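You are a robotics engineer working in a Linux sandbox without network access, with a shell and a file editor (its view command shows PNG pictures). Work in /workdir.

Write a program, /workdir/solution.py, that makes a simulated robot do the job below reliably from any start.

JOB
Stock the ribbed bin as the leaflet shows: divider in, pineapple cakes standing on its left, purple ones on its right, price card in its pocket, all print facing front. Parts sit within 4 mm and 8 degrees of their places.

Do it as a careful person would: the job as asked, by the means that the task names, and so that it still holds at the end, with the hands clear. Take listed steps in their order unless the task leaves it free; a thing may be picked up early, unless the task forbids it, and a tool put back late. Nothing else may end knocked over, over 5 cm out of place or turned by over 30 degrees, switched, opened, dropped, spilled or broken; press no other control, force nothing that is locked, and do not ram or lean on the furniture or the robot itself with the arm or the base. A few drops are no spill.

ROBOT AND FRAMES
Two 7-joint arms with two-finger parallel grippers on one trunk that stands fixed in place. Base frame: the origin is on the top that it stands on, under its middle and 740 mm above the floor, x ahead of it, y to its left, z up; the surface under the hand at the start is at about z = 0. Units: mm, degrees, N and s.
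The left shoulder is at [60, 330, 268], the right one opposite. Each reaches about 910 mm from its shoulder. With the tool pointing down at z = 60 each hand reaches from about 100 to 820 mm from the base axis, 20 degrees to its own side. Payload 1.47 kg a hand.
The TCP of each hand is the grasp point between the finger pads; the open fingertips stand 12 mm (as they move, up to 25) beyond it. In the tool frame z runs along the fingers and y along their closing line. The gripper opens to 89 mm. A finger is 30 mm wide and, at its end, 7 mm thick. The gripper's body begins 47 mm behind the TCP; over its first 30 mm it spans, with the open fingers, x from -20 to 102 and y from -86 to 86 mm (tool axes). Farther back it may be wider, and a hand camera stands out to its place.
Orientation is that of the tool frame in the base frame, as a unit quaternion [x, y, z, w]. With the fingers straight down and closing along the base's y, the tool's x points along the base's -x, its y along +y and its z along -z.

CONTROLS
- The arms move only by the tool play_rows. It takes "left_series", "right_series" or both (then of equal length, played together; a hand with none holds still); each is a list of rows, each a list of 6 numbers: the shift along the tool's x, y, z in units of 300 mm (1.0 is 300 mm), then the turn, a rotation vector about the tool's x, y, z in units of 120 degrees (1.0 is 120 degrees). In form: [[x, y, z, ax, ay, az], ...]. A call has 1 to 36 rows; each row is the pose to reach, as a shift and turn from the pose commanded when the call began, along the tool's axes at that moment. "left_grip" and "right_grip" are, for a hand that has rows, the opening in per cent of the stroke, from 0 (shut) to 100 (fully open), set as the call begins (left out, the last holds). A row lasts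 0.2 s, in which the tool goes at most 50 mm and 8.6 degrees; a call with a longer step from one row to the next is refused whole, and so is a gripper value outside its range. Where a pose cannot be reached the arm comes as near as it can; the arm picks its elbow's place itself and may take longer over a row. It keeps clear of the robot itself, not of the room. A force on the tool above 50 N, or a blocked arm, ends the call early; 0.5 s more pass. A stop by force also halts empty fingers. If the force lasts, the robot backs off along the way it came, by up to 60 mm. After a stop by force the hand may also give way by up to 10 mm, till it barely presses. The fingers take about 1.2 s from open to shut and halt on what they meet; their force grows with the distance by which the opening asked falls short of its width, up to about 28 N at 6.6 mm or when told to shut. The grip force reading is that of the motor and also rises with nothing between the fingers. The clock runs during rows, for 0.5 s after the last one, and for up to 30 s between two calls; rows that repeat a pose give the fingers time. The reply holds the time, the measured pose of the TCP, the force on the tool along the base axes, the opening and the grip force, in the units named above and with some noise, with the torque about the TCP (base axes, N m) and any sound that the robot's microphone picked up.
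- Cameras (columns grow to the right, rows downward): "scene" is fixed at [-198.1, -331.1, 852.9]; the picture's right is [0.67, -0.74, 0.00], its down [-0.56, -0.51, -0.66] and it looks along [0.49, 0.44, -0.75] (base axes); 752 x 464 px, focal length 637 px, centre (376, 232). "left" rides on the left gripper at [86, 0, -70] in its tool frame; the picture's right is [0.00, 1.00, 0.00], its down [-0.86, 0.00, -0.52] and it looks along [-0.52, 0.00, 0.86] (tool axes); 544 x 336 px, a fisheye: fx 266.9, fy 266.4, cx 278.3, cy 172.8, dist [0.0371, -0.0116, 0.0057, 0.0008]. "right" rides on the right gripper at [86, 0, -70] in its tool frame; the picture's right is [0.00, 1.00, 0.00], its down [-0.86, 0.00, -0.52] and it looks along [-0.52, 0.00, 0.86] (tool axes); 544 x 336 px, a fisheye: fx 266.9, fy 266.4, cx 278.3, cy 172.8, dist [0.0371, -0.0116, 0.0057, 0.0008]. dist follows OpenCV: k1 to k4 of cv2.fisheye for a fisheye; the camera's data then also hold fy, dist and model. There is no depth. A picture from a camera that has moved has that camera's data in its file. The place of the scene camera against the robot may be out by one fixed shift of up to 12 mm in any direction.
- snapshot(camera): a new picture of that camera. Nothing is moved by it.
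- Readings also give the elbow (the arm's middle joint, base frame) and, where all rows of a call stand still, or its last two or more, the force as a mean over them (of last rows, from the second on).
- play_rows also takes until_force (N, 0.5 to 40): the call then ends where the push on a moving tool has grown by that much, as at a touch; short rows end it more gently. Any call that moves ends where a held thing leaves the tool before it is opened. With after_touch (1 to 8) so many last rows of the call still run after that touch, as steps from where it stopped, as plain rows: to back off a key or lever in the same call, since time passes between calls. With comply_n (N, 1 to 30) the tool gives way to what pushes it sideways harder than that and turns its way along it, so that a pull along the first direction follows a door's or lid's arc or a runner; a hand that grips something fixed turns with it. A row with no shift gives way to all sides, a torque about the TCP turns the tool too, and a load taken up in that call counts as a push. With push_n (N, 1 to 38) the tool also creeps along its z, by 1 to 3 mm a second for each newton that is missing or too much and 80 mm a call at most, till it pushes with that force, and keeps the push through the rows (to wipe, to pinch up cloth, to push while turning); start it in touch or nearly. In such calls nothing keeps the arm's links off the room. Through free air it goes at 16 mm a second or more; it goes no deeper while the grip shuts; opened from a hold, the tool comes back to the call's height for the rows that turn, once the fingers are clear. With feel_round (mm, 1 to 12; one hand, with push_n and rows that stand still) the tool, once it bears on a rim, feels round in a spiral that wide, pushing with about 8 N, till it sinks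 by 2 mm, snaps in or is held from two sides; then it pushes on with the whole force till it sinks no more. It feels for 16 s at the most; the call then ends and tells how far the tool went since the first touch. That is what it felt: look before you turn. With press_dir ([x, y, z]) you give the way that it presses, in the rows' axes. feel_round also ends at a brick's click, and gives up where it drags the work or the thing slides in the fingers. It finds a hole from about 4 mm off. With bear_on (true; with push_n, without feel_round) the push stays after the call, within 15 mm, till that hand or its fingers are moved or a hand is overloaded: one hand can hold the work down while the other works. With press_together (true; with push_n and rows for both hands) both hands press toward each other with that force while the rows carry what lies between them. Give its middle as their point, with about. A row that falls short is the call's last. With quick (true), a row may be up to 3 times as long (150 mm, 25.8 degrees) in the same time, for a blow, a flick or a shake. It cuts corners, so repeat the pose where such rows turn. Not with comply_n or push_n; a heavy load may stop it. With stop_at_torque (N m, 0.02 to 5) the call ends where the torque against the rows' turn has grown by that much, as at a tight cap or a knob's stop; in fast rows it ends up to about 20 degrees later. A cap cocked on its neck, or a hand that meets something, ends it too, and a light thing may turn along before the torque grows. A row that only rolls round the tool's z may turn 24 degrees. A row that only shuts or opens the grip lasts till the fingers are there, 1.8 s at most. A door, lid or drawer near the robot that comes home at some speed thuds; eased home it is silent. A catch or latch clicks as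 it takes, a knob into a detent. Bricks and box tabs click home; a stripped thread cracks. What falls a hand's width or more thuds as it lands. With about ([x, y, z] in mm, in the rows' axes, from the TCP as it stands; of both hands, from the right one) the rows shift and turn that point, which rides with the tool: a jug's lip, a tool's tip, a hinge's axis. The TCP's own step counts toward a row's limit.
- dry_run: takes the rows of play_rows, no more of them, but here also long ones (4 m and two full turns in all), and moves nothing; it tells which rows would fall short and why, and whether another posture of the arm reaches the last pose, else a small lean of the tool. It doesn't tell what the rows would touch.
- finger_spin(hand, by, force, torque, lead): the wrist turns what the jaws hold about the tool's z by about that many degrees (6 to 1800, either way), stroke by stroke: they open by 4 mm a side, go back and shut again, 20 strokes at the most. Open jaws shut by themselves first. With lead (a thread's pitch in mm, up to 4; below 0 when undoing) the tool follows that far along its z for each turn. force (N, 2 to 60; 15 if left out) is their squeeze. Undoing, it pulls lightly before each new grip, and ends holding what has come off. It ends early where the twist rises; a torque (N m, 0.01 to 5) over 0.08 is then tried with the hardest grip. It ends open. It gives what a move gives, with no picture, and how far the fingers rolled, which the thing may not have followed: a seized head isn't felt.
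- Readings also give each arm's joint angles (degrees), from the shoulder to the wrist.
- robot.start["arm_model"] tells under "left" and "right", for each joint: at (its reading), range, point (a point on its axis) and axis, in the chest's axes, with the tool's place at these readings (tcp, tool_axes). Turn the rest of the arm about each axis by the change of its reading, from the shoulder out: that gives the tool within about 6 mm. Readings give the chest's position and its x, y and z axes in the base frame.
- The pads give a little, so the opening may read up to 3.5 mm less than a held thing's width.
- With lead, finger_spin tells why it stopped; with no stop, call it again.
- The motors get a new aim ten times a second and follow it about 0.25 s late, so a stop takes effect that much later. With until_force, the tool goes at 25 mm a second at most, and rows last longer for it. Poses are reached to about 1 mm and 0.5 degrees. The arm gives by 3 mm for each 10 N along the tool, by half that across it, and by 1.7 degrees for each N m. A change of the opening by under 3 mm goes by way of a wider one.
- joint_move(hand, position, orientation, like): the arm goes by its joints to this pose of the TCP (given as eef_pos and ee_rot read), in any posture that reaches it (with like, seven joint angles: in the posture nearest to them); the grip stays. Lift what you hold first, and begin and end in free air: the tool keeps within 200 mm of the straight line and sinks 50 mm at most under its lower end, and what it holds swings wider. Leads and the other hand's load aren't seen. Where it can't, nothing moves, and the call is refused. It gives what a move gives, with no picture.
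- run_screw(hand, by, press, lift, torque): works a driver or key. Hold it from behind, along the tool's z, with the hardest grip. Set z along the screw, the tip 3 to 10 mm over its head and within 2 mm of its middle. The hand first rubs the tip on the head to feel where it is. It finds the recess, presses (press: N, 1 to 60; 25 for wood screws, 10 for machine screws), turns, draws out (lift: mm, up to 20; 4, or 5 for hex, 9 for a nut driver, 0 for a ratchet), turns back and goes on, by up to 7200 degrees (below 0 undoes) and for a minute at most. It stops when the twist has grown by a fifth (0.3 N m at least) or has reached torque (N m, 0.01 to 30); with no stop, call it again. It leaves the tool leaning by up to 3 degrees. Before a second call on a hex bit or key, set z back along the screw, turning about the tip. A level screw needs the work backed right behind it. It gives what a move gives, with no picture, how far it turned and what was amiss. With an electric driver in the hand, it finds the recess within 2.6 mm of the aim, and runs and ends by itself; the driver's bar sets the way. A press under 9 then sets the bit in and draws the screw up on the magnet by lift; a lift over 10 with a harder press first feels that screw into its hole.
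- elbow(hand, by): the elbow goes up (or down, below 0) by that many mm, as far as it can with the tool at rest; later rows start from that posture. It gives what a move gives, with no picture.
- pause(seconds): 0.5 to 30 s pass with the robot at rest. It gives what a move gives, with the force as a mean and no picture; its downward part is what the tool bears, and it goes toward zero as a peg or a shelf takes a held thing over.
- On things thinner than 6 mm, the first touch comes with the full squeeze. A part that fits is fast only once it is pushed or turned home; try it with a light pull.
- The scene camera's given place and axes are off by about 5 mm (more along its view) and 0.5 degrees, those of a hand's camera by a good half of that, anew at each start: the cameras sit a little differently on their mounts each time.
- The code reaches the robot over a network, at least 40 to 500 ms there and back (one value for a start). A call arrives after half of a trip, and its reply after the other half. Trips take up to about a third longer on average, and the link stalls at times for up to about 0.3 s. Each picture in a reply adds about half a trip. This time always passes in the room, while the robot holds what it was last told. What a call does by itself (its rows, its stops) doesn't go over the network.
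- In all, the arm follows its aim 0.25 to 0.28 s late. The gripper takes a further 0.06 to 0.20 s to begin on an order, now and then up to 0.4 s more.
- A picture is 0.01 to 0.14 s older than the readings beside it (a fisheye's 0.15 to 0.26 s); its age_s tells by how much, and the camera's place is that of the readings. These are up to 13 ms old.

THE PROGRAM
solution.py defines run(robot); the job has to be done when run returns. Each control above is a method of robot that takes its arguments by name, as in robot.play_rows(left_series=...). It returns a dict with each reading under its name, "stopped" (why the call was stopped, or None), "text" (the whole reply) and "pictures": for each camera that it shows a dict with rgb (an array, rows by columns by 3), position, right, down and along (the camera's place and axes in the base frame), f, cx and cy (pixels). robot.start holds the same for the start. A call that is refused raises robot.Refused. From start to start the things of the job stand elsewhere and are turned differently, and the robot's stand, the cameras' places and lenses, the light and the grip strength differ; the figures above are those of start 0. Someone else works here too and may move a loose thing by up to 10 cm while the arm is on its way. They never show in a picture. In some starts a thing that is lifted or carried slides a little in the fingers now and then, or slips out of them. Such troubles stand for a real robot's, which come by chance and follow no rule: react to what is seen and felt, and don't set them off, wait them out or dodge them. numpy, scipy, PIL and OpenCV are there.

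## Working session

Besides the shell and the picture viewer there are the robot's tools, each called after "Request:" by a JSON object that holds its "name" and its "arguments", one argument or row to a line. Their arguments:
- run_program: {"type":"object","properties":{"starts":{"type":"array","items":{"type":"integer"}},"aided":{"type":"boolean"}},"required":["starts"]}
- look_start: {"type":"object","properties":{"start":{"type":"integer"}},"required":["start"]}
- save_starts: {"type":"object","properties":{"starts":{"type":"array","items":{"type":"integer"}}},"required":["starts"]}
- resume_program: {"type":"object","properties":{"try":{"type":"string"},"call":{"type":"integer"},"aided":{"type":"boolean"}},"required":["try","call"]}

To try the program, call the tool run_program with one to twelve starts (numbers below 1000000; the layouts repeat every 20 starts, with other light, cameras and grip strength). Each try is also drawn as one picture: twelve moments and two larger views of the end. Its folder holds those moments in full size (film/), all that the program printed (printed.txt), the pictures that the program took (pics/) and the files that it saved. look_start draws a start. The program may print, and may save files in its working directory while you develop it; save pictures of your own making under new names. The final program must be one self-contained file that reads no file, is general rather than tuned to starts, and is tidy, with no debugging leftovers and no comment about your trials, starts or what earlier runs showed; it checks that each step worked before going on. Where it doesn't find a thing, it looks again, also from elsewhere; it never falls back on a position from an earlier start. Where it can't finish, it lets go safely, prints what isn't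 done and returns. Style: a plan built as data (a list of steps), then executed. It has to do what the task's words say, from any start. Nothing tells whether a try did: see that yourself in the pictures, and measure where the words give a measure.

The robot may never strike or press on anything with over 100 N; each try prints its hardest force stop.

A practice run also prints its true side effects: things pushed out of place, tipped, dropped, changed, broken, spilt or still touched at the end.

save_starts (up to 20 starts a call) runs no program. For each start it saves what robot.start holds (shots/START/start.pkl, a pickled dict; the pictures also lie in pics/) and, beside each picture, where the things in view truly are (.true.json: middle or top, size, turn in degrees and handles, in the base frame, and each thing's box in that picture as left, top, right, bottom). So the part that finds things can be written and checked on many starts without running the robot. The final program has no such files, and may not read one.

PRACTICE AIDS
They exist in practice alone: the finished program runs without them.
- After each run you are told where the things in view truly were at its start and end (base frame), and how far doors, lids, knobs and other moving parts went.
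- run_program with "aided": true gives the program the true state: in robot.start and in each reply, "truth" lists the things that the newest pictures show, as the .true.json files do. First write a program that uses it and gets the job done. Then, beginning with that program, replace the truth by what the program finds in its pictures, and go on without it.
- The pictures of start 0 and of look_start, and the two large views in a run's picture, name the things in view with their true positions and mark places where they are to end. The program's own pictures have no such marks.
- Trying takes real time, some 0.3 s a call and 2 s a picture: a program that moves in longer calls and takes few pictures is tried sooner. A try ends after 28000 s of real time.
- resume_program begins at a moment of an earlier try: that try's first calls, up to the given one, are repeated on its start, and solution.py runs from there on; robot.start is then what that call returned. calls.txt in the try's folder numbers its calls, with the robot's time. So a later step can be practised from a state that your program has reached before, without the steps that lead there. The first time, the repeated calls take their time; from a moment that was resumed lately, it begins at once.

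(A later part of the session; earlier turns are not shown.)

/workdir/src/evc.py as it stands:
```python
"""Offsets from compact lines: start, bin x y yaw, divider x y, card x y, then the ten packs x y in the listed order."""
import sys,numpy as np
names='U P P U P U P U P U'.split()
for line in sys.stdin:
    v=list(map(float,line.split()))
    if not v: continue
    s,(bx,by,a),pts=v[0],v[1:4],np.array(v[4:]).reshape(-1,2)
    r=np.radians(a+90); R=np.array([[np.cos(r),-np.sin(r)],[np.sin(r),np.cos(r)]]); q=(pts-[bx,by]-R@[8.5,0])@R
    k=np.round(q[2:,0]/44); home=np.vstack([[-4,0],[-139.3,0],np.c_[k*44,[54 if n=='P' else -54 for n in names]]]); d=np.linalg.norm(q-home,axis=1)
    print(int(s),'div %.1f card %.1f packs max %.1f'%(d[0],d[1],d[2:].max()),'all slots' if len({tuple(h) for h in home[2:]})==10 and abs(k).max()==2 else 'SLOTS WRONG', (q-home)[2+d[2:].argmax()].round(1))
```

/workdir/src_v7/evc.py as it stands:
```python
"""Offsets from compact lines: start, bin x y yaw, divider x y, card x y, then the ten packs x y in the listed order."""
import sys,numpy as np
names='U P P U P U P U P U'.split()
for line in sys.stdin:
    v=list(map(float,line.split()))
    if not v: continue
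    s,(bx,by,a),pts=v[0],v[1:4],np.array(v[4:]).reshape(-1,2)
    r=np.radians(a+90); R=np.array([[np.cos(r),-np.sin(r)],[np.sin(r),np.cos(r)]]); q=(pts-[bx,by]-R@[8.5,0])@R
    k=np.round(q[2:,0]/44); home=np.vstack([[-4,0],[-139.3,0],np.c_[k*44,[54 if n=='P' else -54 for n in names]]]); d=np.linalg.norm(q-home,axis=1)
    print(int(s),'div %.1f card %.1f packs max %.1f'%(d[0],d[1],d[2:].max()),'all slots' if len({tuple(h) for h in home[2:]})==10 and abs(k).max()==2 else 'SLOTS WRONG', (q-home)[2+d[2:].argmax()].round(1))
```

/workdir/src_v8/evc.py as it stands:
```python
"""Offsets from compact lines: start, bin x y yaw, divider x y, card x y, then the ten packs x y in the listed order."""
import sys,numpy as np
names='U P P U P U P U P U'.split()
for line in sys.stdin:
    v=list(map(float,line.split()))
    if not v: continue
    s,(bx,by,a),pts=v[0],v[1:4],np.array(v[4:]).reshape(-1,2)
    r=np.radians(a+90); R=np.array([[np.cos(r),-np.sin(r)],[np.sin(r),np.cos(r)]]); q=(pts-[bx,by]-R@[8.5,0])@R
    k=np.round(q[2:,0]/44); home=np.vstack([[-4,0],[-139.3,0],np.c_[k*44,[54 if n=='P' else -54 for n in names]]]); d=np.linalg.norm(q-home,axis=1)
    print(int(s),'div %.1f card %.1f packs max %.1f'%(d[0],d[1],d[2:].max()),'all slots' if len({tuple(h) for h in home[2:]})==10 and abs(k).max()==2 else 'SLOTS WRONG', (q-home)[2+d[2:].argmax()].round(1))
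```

Request:
{"name": "run_program", "arguments": {
  "starts": [3000,3001,3002,3003,3004,3005,3006,3007,3008,3009]
}}

```text
start 3000: the program ran to its end; ended at 588 s after 338 calls; force stops 0; side effects: none; picture: runs/055_start3000/film.png
truly, at the start (base frame, mm): ribbed cake bin middle [260.0, 111.0, 53.0], turned -99.0 degrees; bin divider middle [285.0, 426.0, 52.0], turned -90.0 degrees; sleeved price card middle [285.0, -245.0, 37.0], turned -180.0 degrees; purple yam cake pack middle [197.0, 325.0, 45.0], turned -90.0 degrees; pineapple cake pack middle [241.0, 325.0, 45.0], turned -90.0 degrees; pineapple cake pack middle [285.0, 325.0, 45.0], turned 90.0 degrees; purple yam cake pack middle [329.0, 325.0, 45.0], turned -90.0 degrees; pineapple cake pack middle [373.0, 325.0, 45.0], turned -90.0 degrees; purple yam cake pack middle [197.0, -145.0, 45.0], turned 90.0 degrees; pineapple cake pack middle [241.0, -145.0, 45.0], turned -90.0 degrees; purple yam cake pack middle [285.0, -145.0, 45.0], turned -90.0 degrees; pineapple cake pack middle [329.0, -145.0, 45.0], turned -90.0 degrees; purple yam cake pack middle [373.0, -145.0, 45.0], turned -90.0 degrees; cake display leaflet middle [526.0, 90.0, 133.0], turned -90.0 degrees; brown cake tray middle [285.0, 360.0, 23.0], turned -90.0 degrees; blue cake tray middle [285.0, -180.0, 23.0], turned -90.0 degrees
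truly, at the end (base frame, mm): ribbed cake bin middle [268.0, 109.0, 53.0], turned -99.0 degrees; bin divider middle [273.0, 109.0, 48.0], turned -98.0 degrees; sleeved price card middle [139.0, 128.0, 65.0], turned -98.0 degrees; purple yam cake pack middle [357.0, 42.0, 41.0], turned -99.0 degrees; pineapple cake pack middle [286.0, 162.0, 41.0], turned -99.0 degrees; pineapple cake pack middle [243.0, 168.0, 41.0], turned -99.0 degrees; purple yam cake pack middle [182.0, 68.0, 41.0], turned -98.0 degrees; pineapple cake pack middle [198.0, 174.0, 41.0], turned -98.0 degrees; purple yam cake pack middle [313.0, 47.0, 41.0], turned -99.0 degrees; pineapple cake pack middle [330.0, 155.0, 41.0], turned -99.0 degrees; purple yam cake pack middle [270.0, 55.0, 41.0], turned -99.0 degrees; pineapple cake pack middle [373.0, 148.0, 41.0], turned -99.0 degrees; purple yam cake pack middle [227.0, 61.0, 41.0], turned -99.0 degrees; brown cake tray middle [285.0, 360.0, 23.0], turned -90.0 degrees; blue cake tray middle [285.0, -180.0, 23.0], turned -90.0 degrees
Done: divider in its guides
Done: pineapple cake in slot 5 from the front
Done: pineapple cake in slot 4 from the front
Done: pineapple cake in slot 3 from the front
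Done: pineapple cake in slot 2 from the front
Done: pineapple cake in slot 1 from the front
Done: purple cake in slot 5 from the front
Done: purple cake in slot 4 from the front
Done: purple cake in slot 3 from the front
Done: purple cake in slot 2 from the front
The purple slipped out of the fingers.
Done: purple cake in slot 1 from the front
Done: price card in its pocket

start 3001: the program ran to its end; ended at 531 s after 304 calls; force stops 0; side effects: none; picture: runs/055_start3001/film.png
truly, at the start (base frame, mm): ribbed cake bin middle [356.0, 127.0, 53.0], turned -95.0 degrees; bin divider middle [382.0, 504.0, 52.0], turned -93.0 degrees; sleeved price card middle [385.0, -195.0, 37.0], turned -180.0 degrees; purple yam cake pack middle [289.0, 407.0, 45.0], turned -93.0 degrees; pineapple cake pack middle [333.0, 405.0, 45.0], turned -93.0 degrees; pineapple cake pack middle [377.0, 403.0, 45.0], turned 87.0 degrees; purple yam cake pack middle [421.0, 401.0, 45.0], turned -93.0 degrees; pineapple cake pack middle [465.0, 399.0, 45.0], turned -93.0 degrees; purple yam cake pack middle [297.0, -95.0, 45.0], turned 90.0 degrees; pineapple cake pack middle [341.0, -95.0, 45.0], turned -90.0 degrees; purple yam cake pack middle [385.0, -95.0, 45.0], turned -90.0 degrees; pineapple cake pack middle [429.0, -95.0, 45.0], turned -90.0 degrees; purple yam cake pack middle [473.0, -95.0, 45.0], turned -90.0 degrees; brown cake tray middle [379.0, 438.0, 23.0], turned -93.0 degrees; blue cake tray middle [385.0, -130.0, 23.0], turned -90.0 degrees; cake display leaflet middle [626.0, 140.0, 133.0], turned -90.0 degrees
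truly, at the end (base frame, mm): ribbed cake bin middle [363.0, 127.0, 53.0], turned -95.0 degrees; bin divider middle [368.0, 127.0, 48.0], turned -95.0 degrees; sleeved price card middle [233.0, 137.0, 65.0], turned -95.0 degrees; purple yam cake pack middle [324.0, 76.0, 41.0], turned -95.0 degrees; pineapple cake pack middle [288.0, 187.0, 41.0], turned -95.0 degrees; pineapple cake pack middle [377.0, 181.0, 41.0], turned -95.0 degrees; purple yam cake pack middle [280.0, 80.0, 41.0], turned -95.0 degrees; pineapple cake pack middle [333.0, 183.0, 41.0], turned -95.0 degrees; purple yam cake pack middle [368.0, 73.0, 41.0], turned -95.0 degrees; pineapple cake pack middle [421.0, 177.0, 41.0], turned -95.0 degrees; purple yam cake pack middle [412.0, 70.0, 41.0], turned -95.0 degrees; pineapple cake pack middle [465.0, 172.0, 41.0], turned -95.0 degrees; purple yam cake pack middle [456.0, 66.0, 41.0], turned -95.0 degrees; brown cake tray middle [379.0, 438.0, 23.0], turned -93.0 degrees; blue cake tray middle [385.0, -130.0, 23.0], turned -90.0 degrees
Done: divider in its guides
Done: pineapple cake in slot 5 from the front
Done: pineapple cake in slot 4 from the front
Done: pineapple cake in slot 3 from the front
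Done: pineapple cake in slot 2 from the front
Done: pineapple cake in slot 1 from the front
Done: purple cake in slot 5 from the front
Done: purple cake in slot 4 from the front
Done: purple cake in slot 3 from the front
Done: purple cake in slot 2 from the front
Done: purple cake in slot 1 from the front
Done: price card in its pocket

start 3002: the program ran to its end; ended at 600 s after 298 calls; force stops 0; side effects: none; picture: runs/055_start3002/film.png
truly, at the start (base frame, mm): ribbed cake bin middle [359.0, 5.0, 53.0], turned -84.0 degrees; bin divider middle [377.0, 317.0, 52.0], turned -90.0 degrees; sleeved price card middle [385.0, -345.0, 37.0], turned -180.0 degrees; purple yam cake pack middle [289.0, 216.0, 45.0], turned -90.0 degrees; pineapple cake pack middle [333.0, 216.0, 45.0], turned -90.0 degrees; pineapple cake pack middle [377.0, 216.0, 45.0], turned 90.0 degrees; purple yam cake pack middle [421.0, 215.0, 45.0], turned -90.0 degrees; pineapple cake pack middle [465.0, 215.0, 45.0], turned -90.0 degrees; purple yam cake pack middle [297.0, -245.0, 45.0], turned 90.0 degrees; pineapple cake pack middle [341.0, -245.0, 45.0], turned -90.0 degrees; purple yam cake pack middle [385.0, -245.0, 45.0], turned -90.0 degrees; pineapple cake pack middle [429.0, -245.0, 45.0], turned -90.0 degrees; purple yam cake pack middle [473.0, -245.0, 45.0], turned -90.0 degrees; brown cake tray middle [377.0, 251.0, 23.0], turned -90.0 degrees; cake display leaflet middle [626.0, -10.0, 133.0], turned -90.0 degrees; blue cake tray middle [385.0, -280.0, 23.0], turned -90.0 degrees
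truly, at the end (base frame, mm): ribbed cake bin middle [364.0, 5.0, 53.0], turned -84.0 degrees; bin divider middle [369.0, 5.0, 48.0], turned -84.0 degrees; sleeved price card middle [234.0, -9.0, 65.0], turned -84.0 degrees; purple yam cake pack middle [467.0, -39.0, 41.0], turned -84.0 degrees; pineapple cake pack middle [412.0, 64.0, 41.0], turned -84.0 degrees; pineapple cake pack middle [368.0, 59.0, 41.0], turned -84.0 degrees; purple yam cake pack middle [423.0, -43.0, 41.0], turned -84.0 degrees; pineapple cake pack middle [455.0, 69.0, 41.0], turned -84.0 degrees; purple yam cake pack middle [336.0, -54.0, 41.0], turned -84.0 degrees; pineapple cake pack middle [324.0, 55.0, 41.0], turned -84.0 degrees; purple yam cake pack middle [292.0, -57.0, 41.0], turned -84.0 degrees; pineapple cake pack middle [280.0, 51.0, 41.0], turned -84.0 degrees; purple yam cake pack middle [379.0, -48.0, 41.0], turned -84.0 degrees; blue cake tray middle [385.0, -280.0, 23.0], turned -90.0 degrees; brown cake tray middle [377.0, 251.0, 23.0], turned -90.0 degrees
Done: divider in its guides
Done: pineapple cake in slot 5 from the front
Done: pineapple cake in slot 4 from the front
Done: pineapple cake in slot 3 from the front
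Done: pineapple cake in slot 2 from the front
Done: pineapple cake in slot 1 from the front
Done: purple cake in slot 5 from the front
Done: purple cake in slot 4 from the front
Done: purple cake in slot 3 from the front
Done: purple cake in slot 2 from the front
Done: purple cake in slot 1 from the front
Done: price card in its pocket

start 3003: the program ran to its end; ended at 522 s after 337 calls; force stops 0; side effects: none; picture: runs/055_start3003/film.png
truly, at the start (base frame, mm): ribbed cake bin middle [317.0, 119.0, 53.0], turned -94.0 degrees; bin divider middle [335.0, 476.0, 52.0], turned -90.0 degrees; sleeved price card middle [335.0, -195.0, 37.0], turned -180.0 degrees; purple yam cake pack middle [247.0, 375.0, 45.0], turned -90.0 degrees; pineapple cake pack middle [291.0, 375.0, 45.0], turned -90.0 degrees; pineapple cake pack middle [335.0, 375.0, 45.0], turned 90.0 degrees; purple yam cake pack middle [379.0, 375.0, 45.0], turned -90.0 degrees; pineapple cake pack middle [423.0, 375.0, 45.0], turned -90.0 degrees; purple yam cake pack middle [247.0, -95.0, 45.0], turned 90.0 degrees; pineapple cake pack middle [291.0, -95.0, 45.0], turned -90.0 degrees; purple yam cake pack middle [335.0, -95.0, 45.0], turned -90.0 degrees; pineapple cake pack middle [379.0, -95.0, 45.0], turned -90.0 degrees; purple yam cake pack middle [423.0, -95.0, 45.0], turned -90.0 degrees; cake display leaflet middle [582.0, 125.0, 133.0], turned -90.0 degrees; brown cake tray middle [335.0, 410.0, 23.0], turned -90.0 degrees; blue cake tray middle [335.0, -130.0, 23.0], turned -90.0 degrees
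truly, at the end (base frame, mm): ribbed cake bin middle [323.0, 119.0, 53.0], turned -94.0 degrees; bin divider middle [327.0, 119.0, 48.0], turned -94.0 degrees; sleeved price card middle [192.0, 128.0, 65.0], turned -94.0 degrees; purple yam cake pack middle [284.0, 68.0, 41.0], turned -94.0 degrees; pineapple cake pack middle [292.0, 175.0, 41.0], turned -94.0 degrees; pineapple cake pack middle [336.0, 172.0, 41.0], turned -94.0 degrees; purple yam cake pack middle [239.0, 70.0, 41.0], turned -94.0 degrees; pineapple cake pack middle [247.0, 179.0, 41.0], turned -94.0 degrees; purple yam cake pack middle [328.0, 64.0, 41.0], turned -94.0 degrees; pineapple cake pack middle [424.0, 166.0, 41.0], turned -94.0 degrees; purple yam cake pack middle [373.0, 63.0, 41.0], turned -94.0 degrees; pineapple cake pack middle [380.0, 168.0, 41.0], turned -94.0 degrees; purple yam cake pack middle [416.0, 59.0, 41.0], turned -94.0 degrees; brown cake tray middle [335.0, 410.0, 23.0], turned -90.0 degrees; blue cake tray middle [335.0, -130.0, 23.0], turned -90.0 degrees
Done: divider in its guides
The pineapple slipped out of the fingers.
Done: pineapple cake in slot 5 from the front
Done: pineapple cake in slot 4 from the front
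Done: pineapple cake in slot 3 from the front
Done: pineapple cake in slot 2 from the front
Done: pineapple cake in slot 1 from the front
Done: purple cake in slot 5 from the front
Done: purple cake in slot 4 from the front
Done: purple cake in slot 3 from the front
Done: purple cake in slot 2 from the front
Done: purple cake in slot 1 from the front
Done: price card in its pocket

start 3004: the program ran to its end; ended at 466 s after 302 calls; force stops 0; side effects: none; picture: runs/055_start3004/film.png
truly, at the start (base frame, mm): ribbed cake bin middle [351.0, 138.0, 53.0], turned -99.0 degrees; bin divider middle [371.0, 493.0, 52.0], turned -87.0 degrees; sleeved price card middle [374.0, -194.0, 37.0], turned 179.0 degrees; purple yam cake pack middle [288.0, 388.0, 45.0], turned -87.0 degrees; pineapple cake pack middle [332.0, 390.0, 45.0], turned -87.0 degrees; pineapple cake pack middle [376.0, 392.0, 45.0], turned 93.0 degrees; purple yam cake pack middle [420.0, 395.0, 45.0], turned -87.0 degrees; pineapple cake pack middle [464.0, 397.0, 45.0], turned -87.0 degrees; purple yam cake pack middle [287.0, -93.0, 45.0], turned 89.0 degrees; pineapple cake pack middle [331.0, -94.0, 45.0], turned -91.0 degrees; purple yam cake pack middle [375.0, -94.0, 45.0], turned -91.0 degrees; pineapple cake pack middle [419.0, -95.0, 45.0], turned -91.0 degrees; purple yam cake pack middle [463.0, -95.0, 45.0], turned -91.0 degrees; cake display leaflet middle [626.0, 140.0, 133.0], turned -90.0 degrees; brown cake tray middle [374.0, 427.0, 23.0], turned -87.0 degrees; blue cake tray middle [375.0, -129.0, 23.0], turned -91.0 degrees
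truly, at the end (base frame, mm): ribbed cake bin middle [355.0, 137.0, 53.0], turned -100.0 degrees; bin divider middle [360.0, 136.0, 48.0], turned -100.0 degrees; sleeved price card middle [226.0, 160.0, 65.0], turned -100.0 degrees; purple yam cake pack middle [268.0, 97.0, 41.0], turned -100.0 degrees; pineapple cake pack middle [331.0, 197.0, 41.0], turned -100.0 degrees; pineapple cake pack middle [374.0, 190.0, 41.0], turned -100.0 degrees; purple yam cake pack middle [312.0, 89.0, 41.0], turned -100.0 degrees; pineapple cake pack middle [285.0, 204.0, 41.0], turned -100.0 degrees; purple yam cake pack middle [399.0, 74.0, 41.0], turned -100.0 degrees; pineapple cake pack middle [461.0, 174.0, 41.0], turned -100.0 degrees; purple yam cake pack middle [442.0, 68.0, 41.0], turned -100.0 degrees; pineapple cake pack middle [418.0, 182.0, 41.0], turned -100.0 degrees; purple yam cake pack middle [356.0, 83.0, 41.0], turned -100.0 degrees; brown cake tray middle [374.0, 427.0, 23.0], turned -87.0 degrees; blue cake tray middle [375.0, -128.0, 23.0], turned -91.0 degrees
Done: divider in its guides
Done: pineapple cake in slot 5 from the front
Done: pineapple cake in slot 4 from the front
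Done: pineapple cake in slot 3 from the front
Done: pineapple cake in slot 2 from the front
Done: pineapple cake in slot 1 from the front
Done: purple cake in slot 5 from the front
Done: purple cake in slot 4 from the front
Done: purple cake in slot 3 from the front
Done: purple cake in slot 2 from the front
Done: purple cake in slot 1 from the front
Done: price card in its pocket

start 3005: the program ran to its end; ended at 518 s after 302 calls; force stops 0; side effects: none; picture: runs/055_start3005/film.png
truly, at the start (base frame, mm): ribbed cake bin middle [284.0, 152.0, 53.0], turned -101.0 degrees; bin divider middle [335.0, 476.0, 52.0], turned -90.0 degrees; sleeved price card middle [335.0, -195.0, 37.0], turned -180.0 degrees; purple yam cake pack middle [247.0, 375.0, 45.0], turned -90.0 degrees; pineapple cake pack middle [291.0, 375.0, 45.0], turned -90.0 degrees; pineapple cake pack middle [335.0, 375.0, 45.0], turned 90.0 degrees; purple yam cake pack middle [379.0, 375.0, 45.0], turned -90.0 degrees; pineapple cake pack middle [423.0, 375.0, 45.0], turned -90.0 degrees; purple yam cake pack middle [247.0, -95.0, 45.0], turned 90.0 degrees; pineapple cake pack middle [291.0, -95.0, 45.0], turned -90.0 degrees; purple yam cake pack middle [335.0, -95.0, 45.0], turned -90.0 degrees; pineapple cake pack middle [379.0, -95.0, 45.0], turned -90.0 degrees; purple yam cake pack middle [423.0, -95.0, 45.0], turned -90.0 degrees; brown cake tray middle [335.0, 410.0, 23.0], turned -90.0 degrees; blue cake tray middle [335.0, -130.0, 23.0], turned -90.0 degrees; cake display leaflet middle [582.0, 154.0, 133.0], turned -91.0 degrees
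truly, at the end (base frame, mm): ribbed cake bin middle [287.0, 151.0, 53.0], turned -101.0 degrees; bin divider middle [292.0, 150.0, 48.0], turned -101.0 degrees; sleeved price card middle [158.0, 176.0, 65.0], turned -101.0 degrees; purple yam cake pack middle [243.0, 103.0, 41.0], turned -101.0 degrees; pineapple cake pack middle [264.0, 210.0, 41.0], turned -101.0 degrees; pineapple cake pack middle [307.0, 202.0, 41.0], turned -101.0 degrees; purple yam cake pack middle [198.0, 113.0, 41.0], turned -101.0 degrees; pineapple cake pack middle [221.0, 218.0, 41.0], turned -101.0 degrees; purple yam cake pack middle [330.0, 88.0, 41.0], turned -101.0 degrees; pineapple cake pack middle [350.0, 195.0, 41.0], turned -101.0 degrees; purple yam cake pack middle [373.0, 80.0, 41.0], turned -101.0 degrees; pineapple cake pack middle [394.0, 186.0, 41.0], turned -101.0 degrees; purple yam cake pack middle [287.0, 97.0, 41.0], turned -101.0 degrees; brown cake tray middle [335.0, 410.0, 23.0], turned -90.0 degrees; blue cake tray middle [335.0, -128.0, 23.0], turned -90.0 degrees
Done: divider in its guides
Done: pineapple cake in slot 5 from the front
Done: pineapple cake in slot 4 from the front
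Done: pineapple cake in slot 3 from the front
Done: pineapple cake in slot 2 from the front
Done: pineapple cake in slot 1 from the front
Done: purple cake in slot 5 from the front
Done: purple cake in slot 4 from the front
Done: purple cake in slot 3 from the front
Done: purple cake in slot 2 from the front
Done: purple cake in slot 1 from the front
Done: price card in its pocket

start 3006: the program ran to its end; ended at 472 s after 304 calls; force stops 0; side effects: none; picture: runs/055_start3006/film.png
truly, at the start (base frame, mm): ribbed cake bin middle [347.0, 150.0, 53.0], turned -82.0 degrees; bin divider middle [377.0, 486.0, 52.0], turned -90.0 degrees; sleeved price card middle [376.0, -190.0, 37.0], turned 178.0 degrees; purple yam cake pack middle [288.0, 385.0, 45.0], turned -90.0 degrees; pineapple cake pack middle [332.0, 385.0, 45.0], turned -90.0 degrees; pineapple cake pack middle [376.0, 385.0, 45.0], turned 90.0 degrees; purple yam cake pack middle [420.0, 385.0, 45.0], turned -90.0 degrees; pineapple cake pack middle [464.0, 385.0, 45.0], turned -90.0 degrees; purple yam cake pack middle [291.0, -87.0, 45.0], turned 88.0 degrees; pineapple cake pack middle [335.0, -89.0, 45.0], turned -92.0 degrees; purple yam cake pack middle [379.0, -90.0, 45.0], turned -92.0 degrees; pineapple cake pack middle [423.0, -91.0, 45.0], turned -92.0 degrees; purple yam cake pack middle [467.0, -93.0, 45.0], turned -92.0 degrees; blue cake tray middle [378.0, -125.0, 23.0], turned -92.0 degrees; brown cake tray middle [376.0, 420.0, 23.0], turned -90.0 degrees; cake display leaflet middle [634.0, 130.0, 133.0], turned -89.0 degrees
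truly, at the end (base frame, mm): ribbed cake bin middle [352.0, 151.0, 53.0], turned -82.0 degrees; bin divider middle [356.0, 152.0, 48.0], turned -82.0 degrees; sleeved price card middle [223.0, 131.0, 65.0], turned -82.0 degrees; purple yam cake pack middle [370.0, 98.0, 41.0], turned -82.0 degrees; pineapple cake pack middle [266.0, 192.0, 41.0], turned -81.0 degrees; pineapple cake pack middle [353.0, 206.0, 41.0], turned -82.0 degrees; purple yam cake pack middle [326.0, 92.0, 41.0], turned -82.0 degrees; pineapple cake pack middle [310.0, 199.0, 41.0], turned -82.0 degrees; purple yam cake pack middle [456.0, 111.0, 41.0], turned -82.0 degrees; pineapple cake pack middle [440.0, 219.0, 41.0], turned -82.0 degrees; purple yam cake pack middle [412.0, 106.0, 41.0], turned -82.0 degrees; pineapple cake pack middle [396.0, 213.0, 41.0], turned -82.0 degrees; purple yam cake pack middle [282.0, 86.0, 41.0], turned -82.0 degrees; brown cake tray middle [376.0, 420.0, 23.0], turned -90.0 degrees; blue cake tray middle [378.0, -124.0, 23.0], turned -92.0 degrees
Done: divider in its guides
Done: pineapple cake in slot 5 from the front
Done: pineapple cake in slot 4 from the front
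Done: pineapple cake in slot 3 from the front
Done: pineapple cake in slot 2 from the front
Done: pineapple cake in slot 1 from the front
Done: purple cake in slot 5 from the front
Done: purple cake in slot 4 from the front
Done: purple cake in slot 3 from the front
Done: purple cake in slot 2 from the front
Done: purple cake in slot 1 from the front
Done: price card in its pocket

start 3007: the program ran to its end; ended at 487 s after 306 calls; force stops 0; side effects: none; picture: runs/055_start3007/film.png
truly, at the start (base frame, mm): ribbed cake bin middle [333.0, 115.0, 53.0], turned -99.0 degrees; bin divider middle [385.0, 426.0, 52.0], turned -90.0 degrees; sleeved price card middle [385.0, -245.0, 37.0], turned -180.0 degrees; purple yam cake pack middle [297.0, 325.0, 45.0], turned -90.0 degrees; pineapple cake pack middle [341.0, 325.0, 45.0], turned -90.0 degrees; pineapple cake pack middle [385.0, 325.0, 45.0], turned 90.0 degrees; purple yam cake pack middle [429.0, 325.0, 45.0], turned -90.0 degrees; pineapple cake pack middle [473.0, 325.0, 45.0], turned -90.0 degrees; purple yam cake pack middle [297.0, -145.0, 45.0], turned 90.0 degrees; pineapple cake pack middle [341.0, -145.0, 45.0], turned -90.0 degrees; purple yam cake pack middle [385.0, -145.0, 45.0], turned -90.0 degrees; pineapple cake pack middle [429.0, -145.0, 45.0], turned -90.0 degrees; purple yam cake pack middle [473.0, -145.0, 45.0], turned -90.0 degrees; brown cake tray middle [385.0, 360.0, 23.0], turned -90.0 degrees; blue cake tray middle [385.0, -180.0, 23.0], turned -90.0 degrees; cake display leaflet middle [631.0, 100.0, 133.0], turned -91.0 degrees
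truly, at the end (base frame, mm): ribbed cake bin middle [339.0, 114.0, 53.0], turned -99.0 degrees; bin divider middle [344.0, 113.0, 48.0], turned -99.0 degrees; sleeved price card middle [210.0, 134.0, 65.0], turned -99.0 degrees; purple yam cake pack middle [297.0, 65.0, 41.0], turned -99.0 degrees; pineapple cake pack middle [357.0, 166.0, 41.0], turned -99.0 degrees; pineapple cake pack middle [314.0, 174.0, 41.0], turned -99.0 degrees; purple yam cake pack middle [254.0, 71.0, 41.0], turned -99.0 degrees; pineapple cake pack middle [268.0, 180.0, 41.0], turned -99.0 degrees; purple yam cake pack middle [384.0, 53.0, 41.0], turned -99.0 degrees; pineapple cake pack middle [444.0, 153.0, 41.0], turned -99.0 degrees; purple yam cake pack middle [428.0, 45.0, 41.0], turned -99.0 degrees; pineapple cake pack middle [401.0, 159.0, 41.0], turned -99.0 degrees; purple yam cake pack middle [341.0, 60.0, 41.0], turned -99.0 degrees; brown cake tray middle [385.0, 360.0, 23.0], turned -90.0 degrees; blue cake tray middle [385.0, -179.0, 23.0], turned -90.0 degrees
Done: divider in its guides
Done: pineapple cake in slot 5 from the front
Done: pineapple cake in slot 4 from the front
Done: pineapple cake in slot 3 from the front
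Done: pineapple cake in slot 2 from the front
Done: pineapple cake in slot 1 from the front
Done: purple cake in slot 5 from the front
Done: purple cake in slot 4 from the front
Done: purple cake in slot 3 from the front
Done: purple cake in slot 2 from the front
Done: purple cake in slot 1 from the front
Done: price card in its pocket

start 3008: the program ran to its end; ended at 515 s after 302 calls; force stops 0; side effects: none; picture: runs/055_start3008/film.png
truly, at the start (base frame, mm): ribbed cake bin middle [331.0, 164.0, 53.0], turned -95.0 degrees; bin divider middle [370.0, 529.0, 52.0], turned -86.0 degrees; sleeved price card middle [385.0, -145.0, 37.0], turned -180.0 degrees; purple yam cake pack middle [289.0, 422.0, 45.0], turned -86.0 degrees; pineapple cake pack middle [333.0, 425.0, 45.0], turned -86.0 degrees; pineapple cake pack middle [376.0, 428.0, 45.0], turned 94.0 degrees; purple yam cake pack middle [420.0, 431.0, 45.0], turned -86.0 degrees; pineapple cake pack middle [464.0, 434.0, 45.0], turned -86.0 degrees; purple yam cake pack middle [297.0, -45.0, 45.0], turned 90.0 degrees; pineapple cake pack middle [341.0, -45.0, 45.0], turned -90.0 degrees; purple yam cake pack middle [385.0, -45.0, 45.0], turned -90.0 degrees; pineapple cake pack middle [429.0, -45.0, 45.0], turned -90.0 degrees; purple yam cake pack middle [473.0, -45.0, 45.0], turned -90.0 degrees; blue cake tray middle [385.0, -80.0, 23.0], turned -90.0 degrees; brown cake tray middle [374.0, 463.0, 23.0], turned -86.0 degrees; cake display leaflet middle [626.0, 190.0, 133.0], turned -90.0 degrees
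truly, at the end (base frame, mm): ribbed cake bin middle [335.0, 164.0, 53.0], turned -95.0 degrees; bin divider middle [341.0, 163.0, 48.0], turned -95.0 degrees; sleeved price card middle [205.0, 176.0, 65.0], turned -95.0 degrees; purple yam cake pack middle [340.0, 109.0, 41.0], turned -96.0 degrees; pineapple cake pack middle [307.0, 221.0, 41.0], turned -95.0 degrees; pineapple cake pack middle [350.0, 217.0, 41.0], turned -95.0 degrees; purple yam cake pack middle [296.0, 113.0, 41.0], turned -95.0 degrees; pineapple cake pack middle [261.0, 224.0, 41.0], turned -95.0 degrees; purple yam cake pack middle [428.0, 101.0, 41.0], turned -95.0 degrees; pineapple cake pack middle [438.0, 208.0, 41.0], turned -95.0 degrees; purple yam cake pack middle [384.0, 105.0, 41.0], turned -95.0 degrees; pineapple cake pack middle [394.0, 213.0, 41.0], turned -95.0 degrees; purple yam cake pack middle [251.0, 117.0, 41.0], turned -95.0 degrees; brown cake tray middle [374.0, 463.0, 23.0], turned -86.0 degrees
Done: divider in its guides
Done: pineapple cake in slot 5 from the front
Done: pineapple cake in slot 4 from the front
Done: pineapple cake in slot 3 from the front
Done: pineapple cake in slot 2 from the front
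Done: pineapple cake in slot 1 from the front
Done: purple cake in slot 5 from the front
Done: purple cake in slot 4 from the front
Done: purple cake in slot 3 from the front
Done: purple cake in slot 2 from the front
Done: purple cake in slot 1 from the front
Done: price card in its pocket

start 3009: the program ran to its end; ended at 522 s after 301 calls; force stops 0; side effects: none; picture: runs/055_start3009/film.png
truly, at the start (base frame, mm): ribbed cake bin middle [294.0, 181.0, 53.0], turned -77.0 degrees; bin divider middle [323.0, 527.0, 52.0], turned -89.0 degrees; sleeved price card middle [335.0, -145.0, 37.0], turned -180.0 degrees; purple yam cake pack middle [237.0, 424.0, 45.0], turned -89.0 degrees; pineapple cake pack middle [281.0, 425.0, 45.0], turned -89.0 degrees; pineapple cake pack middle [325.0, 427.0, 45.0], turned 91.0 degrees; purple yam cake pack middle [369.0, 428.0, 45.0], turned -89.0 degrees; pineapple cake pack middle [413.0, 429.0, 45.0], turned -89.0 degrees; purple yam cake pack middle [247.0, -45.0, 45.0], turned 90.0 degrees; pineapple cake pack middle [291.0, -45.0, 45.0], turned -90.0 degrees; purple yam cake pack middle [335.0, -45.0, 45.0], turned -90.0 degrees; pineapple cake pack middle [379.0, -45.0, 45.0], turned -90.0 degrees; purple yam cake pack middle [423.0, -45.0, 45.0], turned -90.0 degrees; cake display leaflet middle [576.0, 190.0, 133.0], turned -90.0 degrees; brown cake tray middle [325.0, 462.0, 23.0], turned -89.0 degrees; blue cake tray middle [335.0, -80.0, 23.0], turned -90.0 degrees
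truly, at the end (base frame, mm): ribbed cake bin middle [299.0, 183.0, 53.0], turned -77.0 degrees; bin divider middle [304.0, 184.0, 48.0], turned -77.0 degrees; sleeved price card middle [172.0, 153.0, 65.0], turned -77.0 degrees; purple yam cake pack middle [364.0, 142.0, 41.0], turned -77.0 degrees; pineapple cake pack middle [382.0, 258.0, 41.0], turned -77.0 degrees; pineapple cake pack middle [253.0, 228.0, 41.0], turned -77.0 degrees; purple yam cake pack middle [278.0, 123.0, 41.0], turned -77.0 degrees; pineapple cake pack middle [296.0, 237.0, 41.0], turned -77.0 degrees; purple yam cake pack middle [407.0, 151.0, 41.0], turned -77.0 degrees; pineapple cake pack middle [339.0, 248.0, 41.0], turned -77.0 degrees; purple yam cake pack middle [234.0, 112.0, 41.0], turned -77.0 degrees; pineapple cake pack middle [210.0, 217.0, 41.0], turned -77.0 degrees; purple yam cake pack middle [321.0, 132.0, 41.0], turned -77.0 degrees; brown cake tray middle [325.0, 462.0, 23.0], turned -89.0 degrees
Done: divider in its guides
Done: pineapple cake in slot 5 from the front
Done: pineapple cake in slot 4 from the front
Done: pineapple cake in slot 3 from the front
Done: pineapple cake in slot 2 from the front
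Done: pineapple cake in slot 1 from the front
Done: purple cake in slot 5 from the front
Done: purple cake in slot 4 from the front
Done: purple cake in slot 3 from the front
Done: purple cake in slot 2 from the front
Done: purple cake in slot 1 from the front
Done: price card in its pocket
```

```bash
cd /workdir && cp solution.py solution_055.py && python src/evc.py <<'E'
3000 268 109 -98.6 273 109 139 128 357 42 286 162 243 168 182 68 198 174 313 47 330 155 270 55 373 148 227 61
3001 363 127 -95 368 127 233 137 324 76 288 187 377 181 280 80 333 183 368 73 421 177 412 70 465 172 456 66
3002 364 5 -84 369 5 234 -9 467 -39 412 64 368 59 423 -43 455 69 336 -54 324 55 292 -57 280 51 379 -48
3003 323 119 -94 327 119 192 128 284 68 292 175 336 172 239 70 247 179 328 64 424 166 373 63 380 168 416 59
3004 355 137 -100 360 136 226 160 268 97 331 197 374 190 312 89 285 204 399 74 461 174 442 68 418 182 356 83
3005 287 151 -101 292 150 158 176 243 103 264 210 307 202 198 113 221 218 330 88 350 195 373 80 394 186 287 97
3006 352 151 -82 356 152 223 131 370 98 266 192 353 206 326 92 310 199 456 111 440 219 412 106 396 213 282 86
3007 339 114 -99 344 113 210 134 297 65 357 166 314 174 254 71 268 180 384 53 444 153 428 45 401 159 341 60
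3008 335 164 -95 341 163 205 176 340 109 307 221 350 217 296 113 261 224 428 101 438 208 384 105 394 213 251 117
3009 299 183 -77 304 184 172 153 364 142 382 258 253 228 278 123 296 237 407 151 339 248 234 112 210 217 321 132
E
```

```text
3000 div 0.9 card 0.6 packs max 2.2 all slots [2.1 0.4]
3001 div 0.6 card 1.4 packs max 2.0 all slots [1.5 1.3]
3002 div 0.7 card 0.3 packs max 2.3 all slots [ 1.5 -1.7]
3003 div 0.6 card 0.5 packs max 2.1 all slots [1.3 1.6]
3004 div 0.6 card 0.3 packs max 2.1 all slots [1.7 1.3]
3005 div 0.6 card 0.6 packs max 2.1 all slots [ 1.5 -1.5]
3006 div 0.6 card 1.9 packs max 2.2 all slots [ 1.9 -1. ]
3007 div 0.6 card 0.5 packs max 2.9 all slots [ 2.3 -1.8]
3008 div 1.6 card 0.7 packs max 2.7 all slots [2.6 0.3]
3009 div 0.6 card 0.7 packs max 2.1 all slots [ 1.5 -1.5]
```

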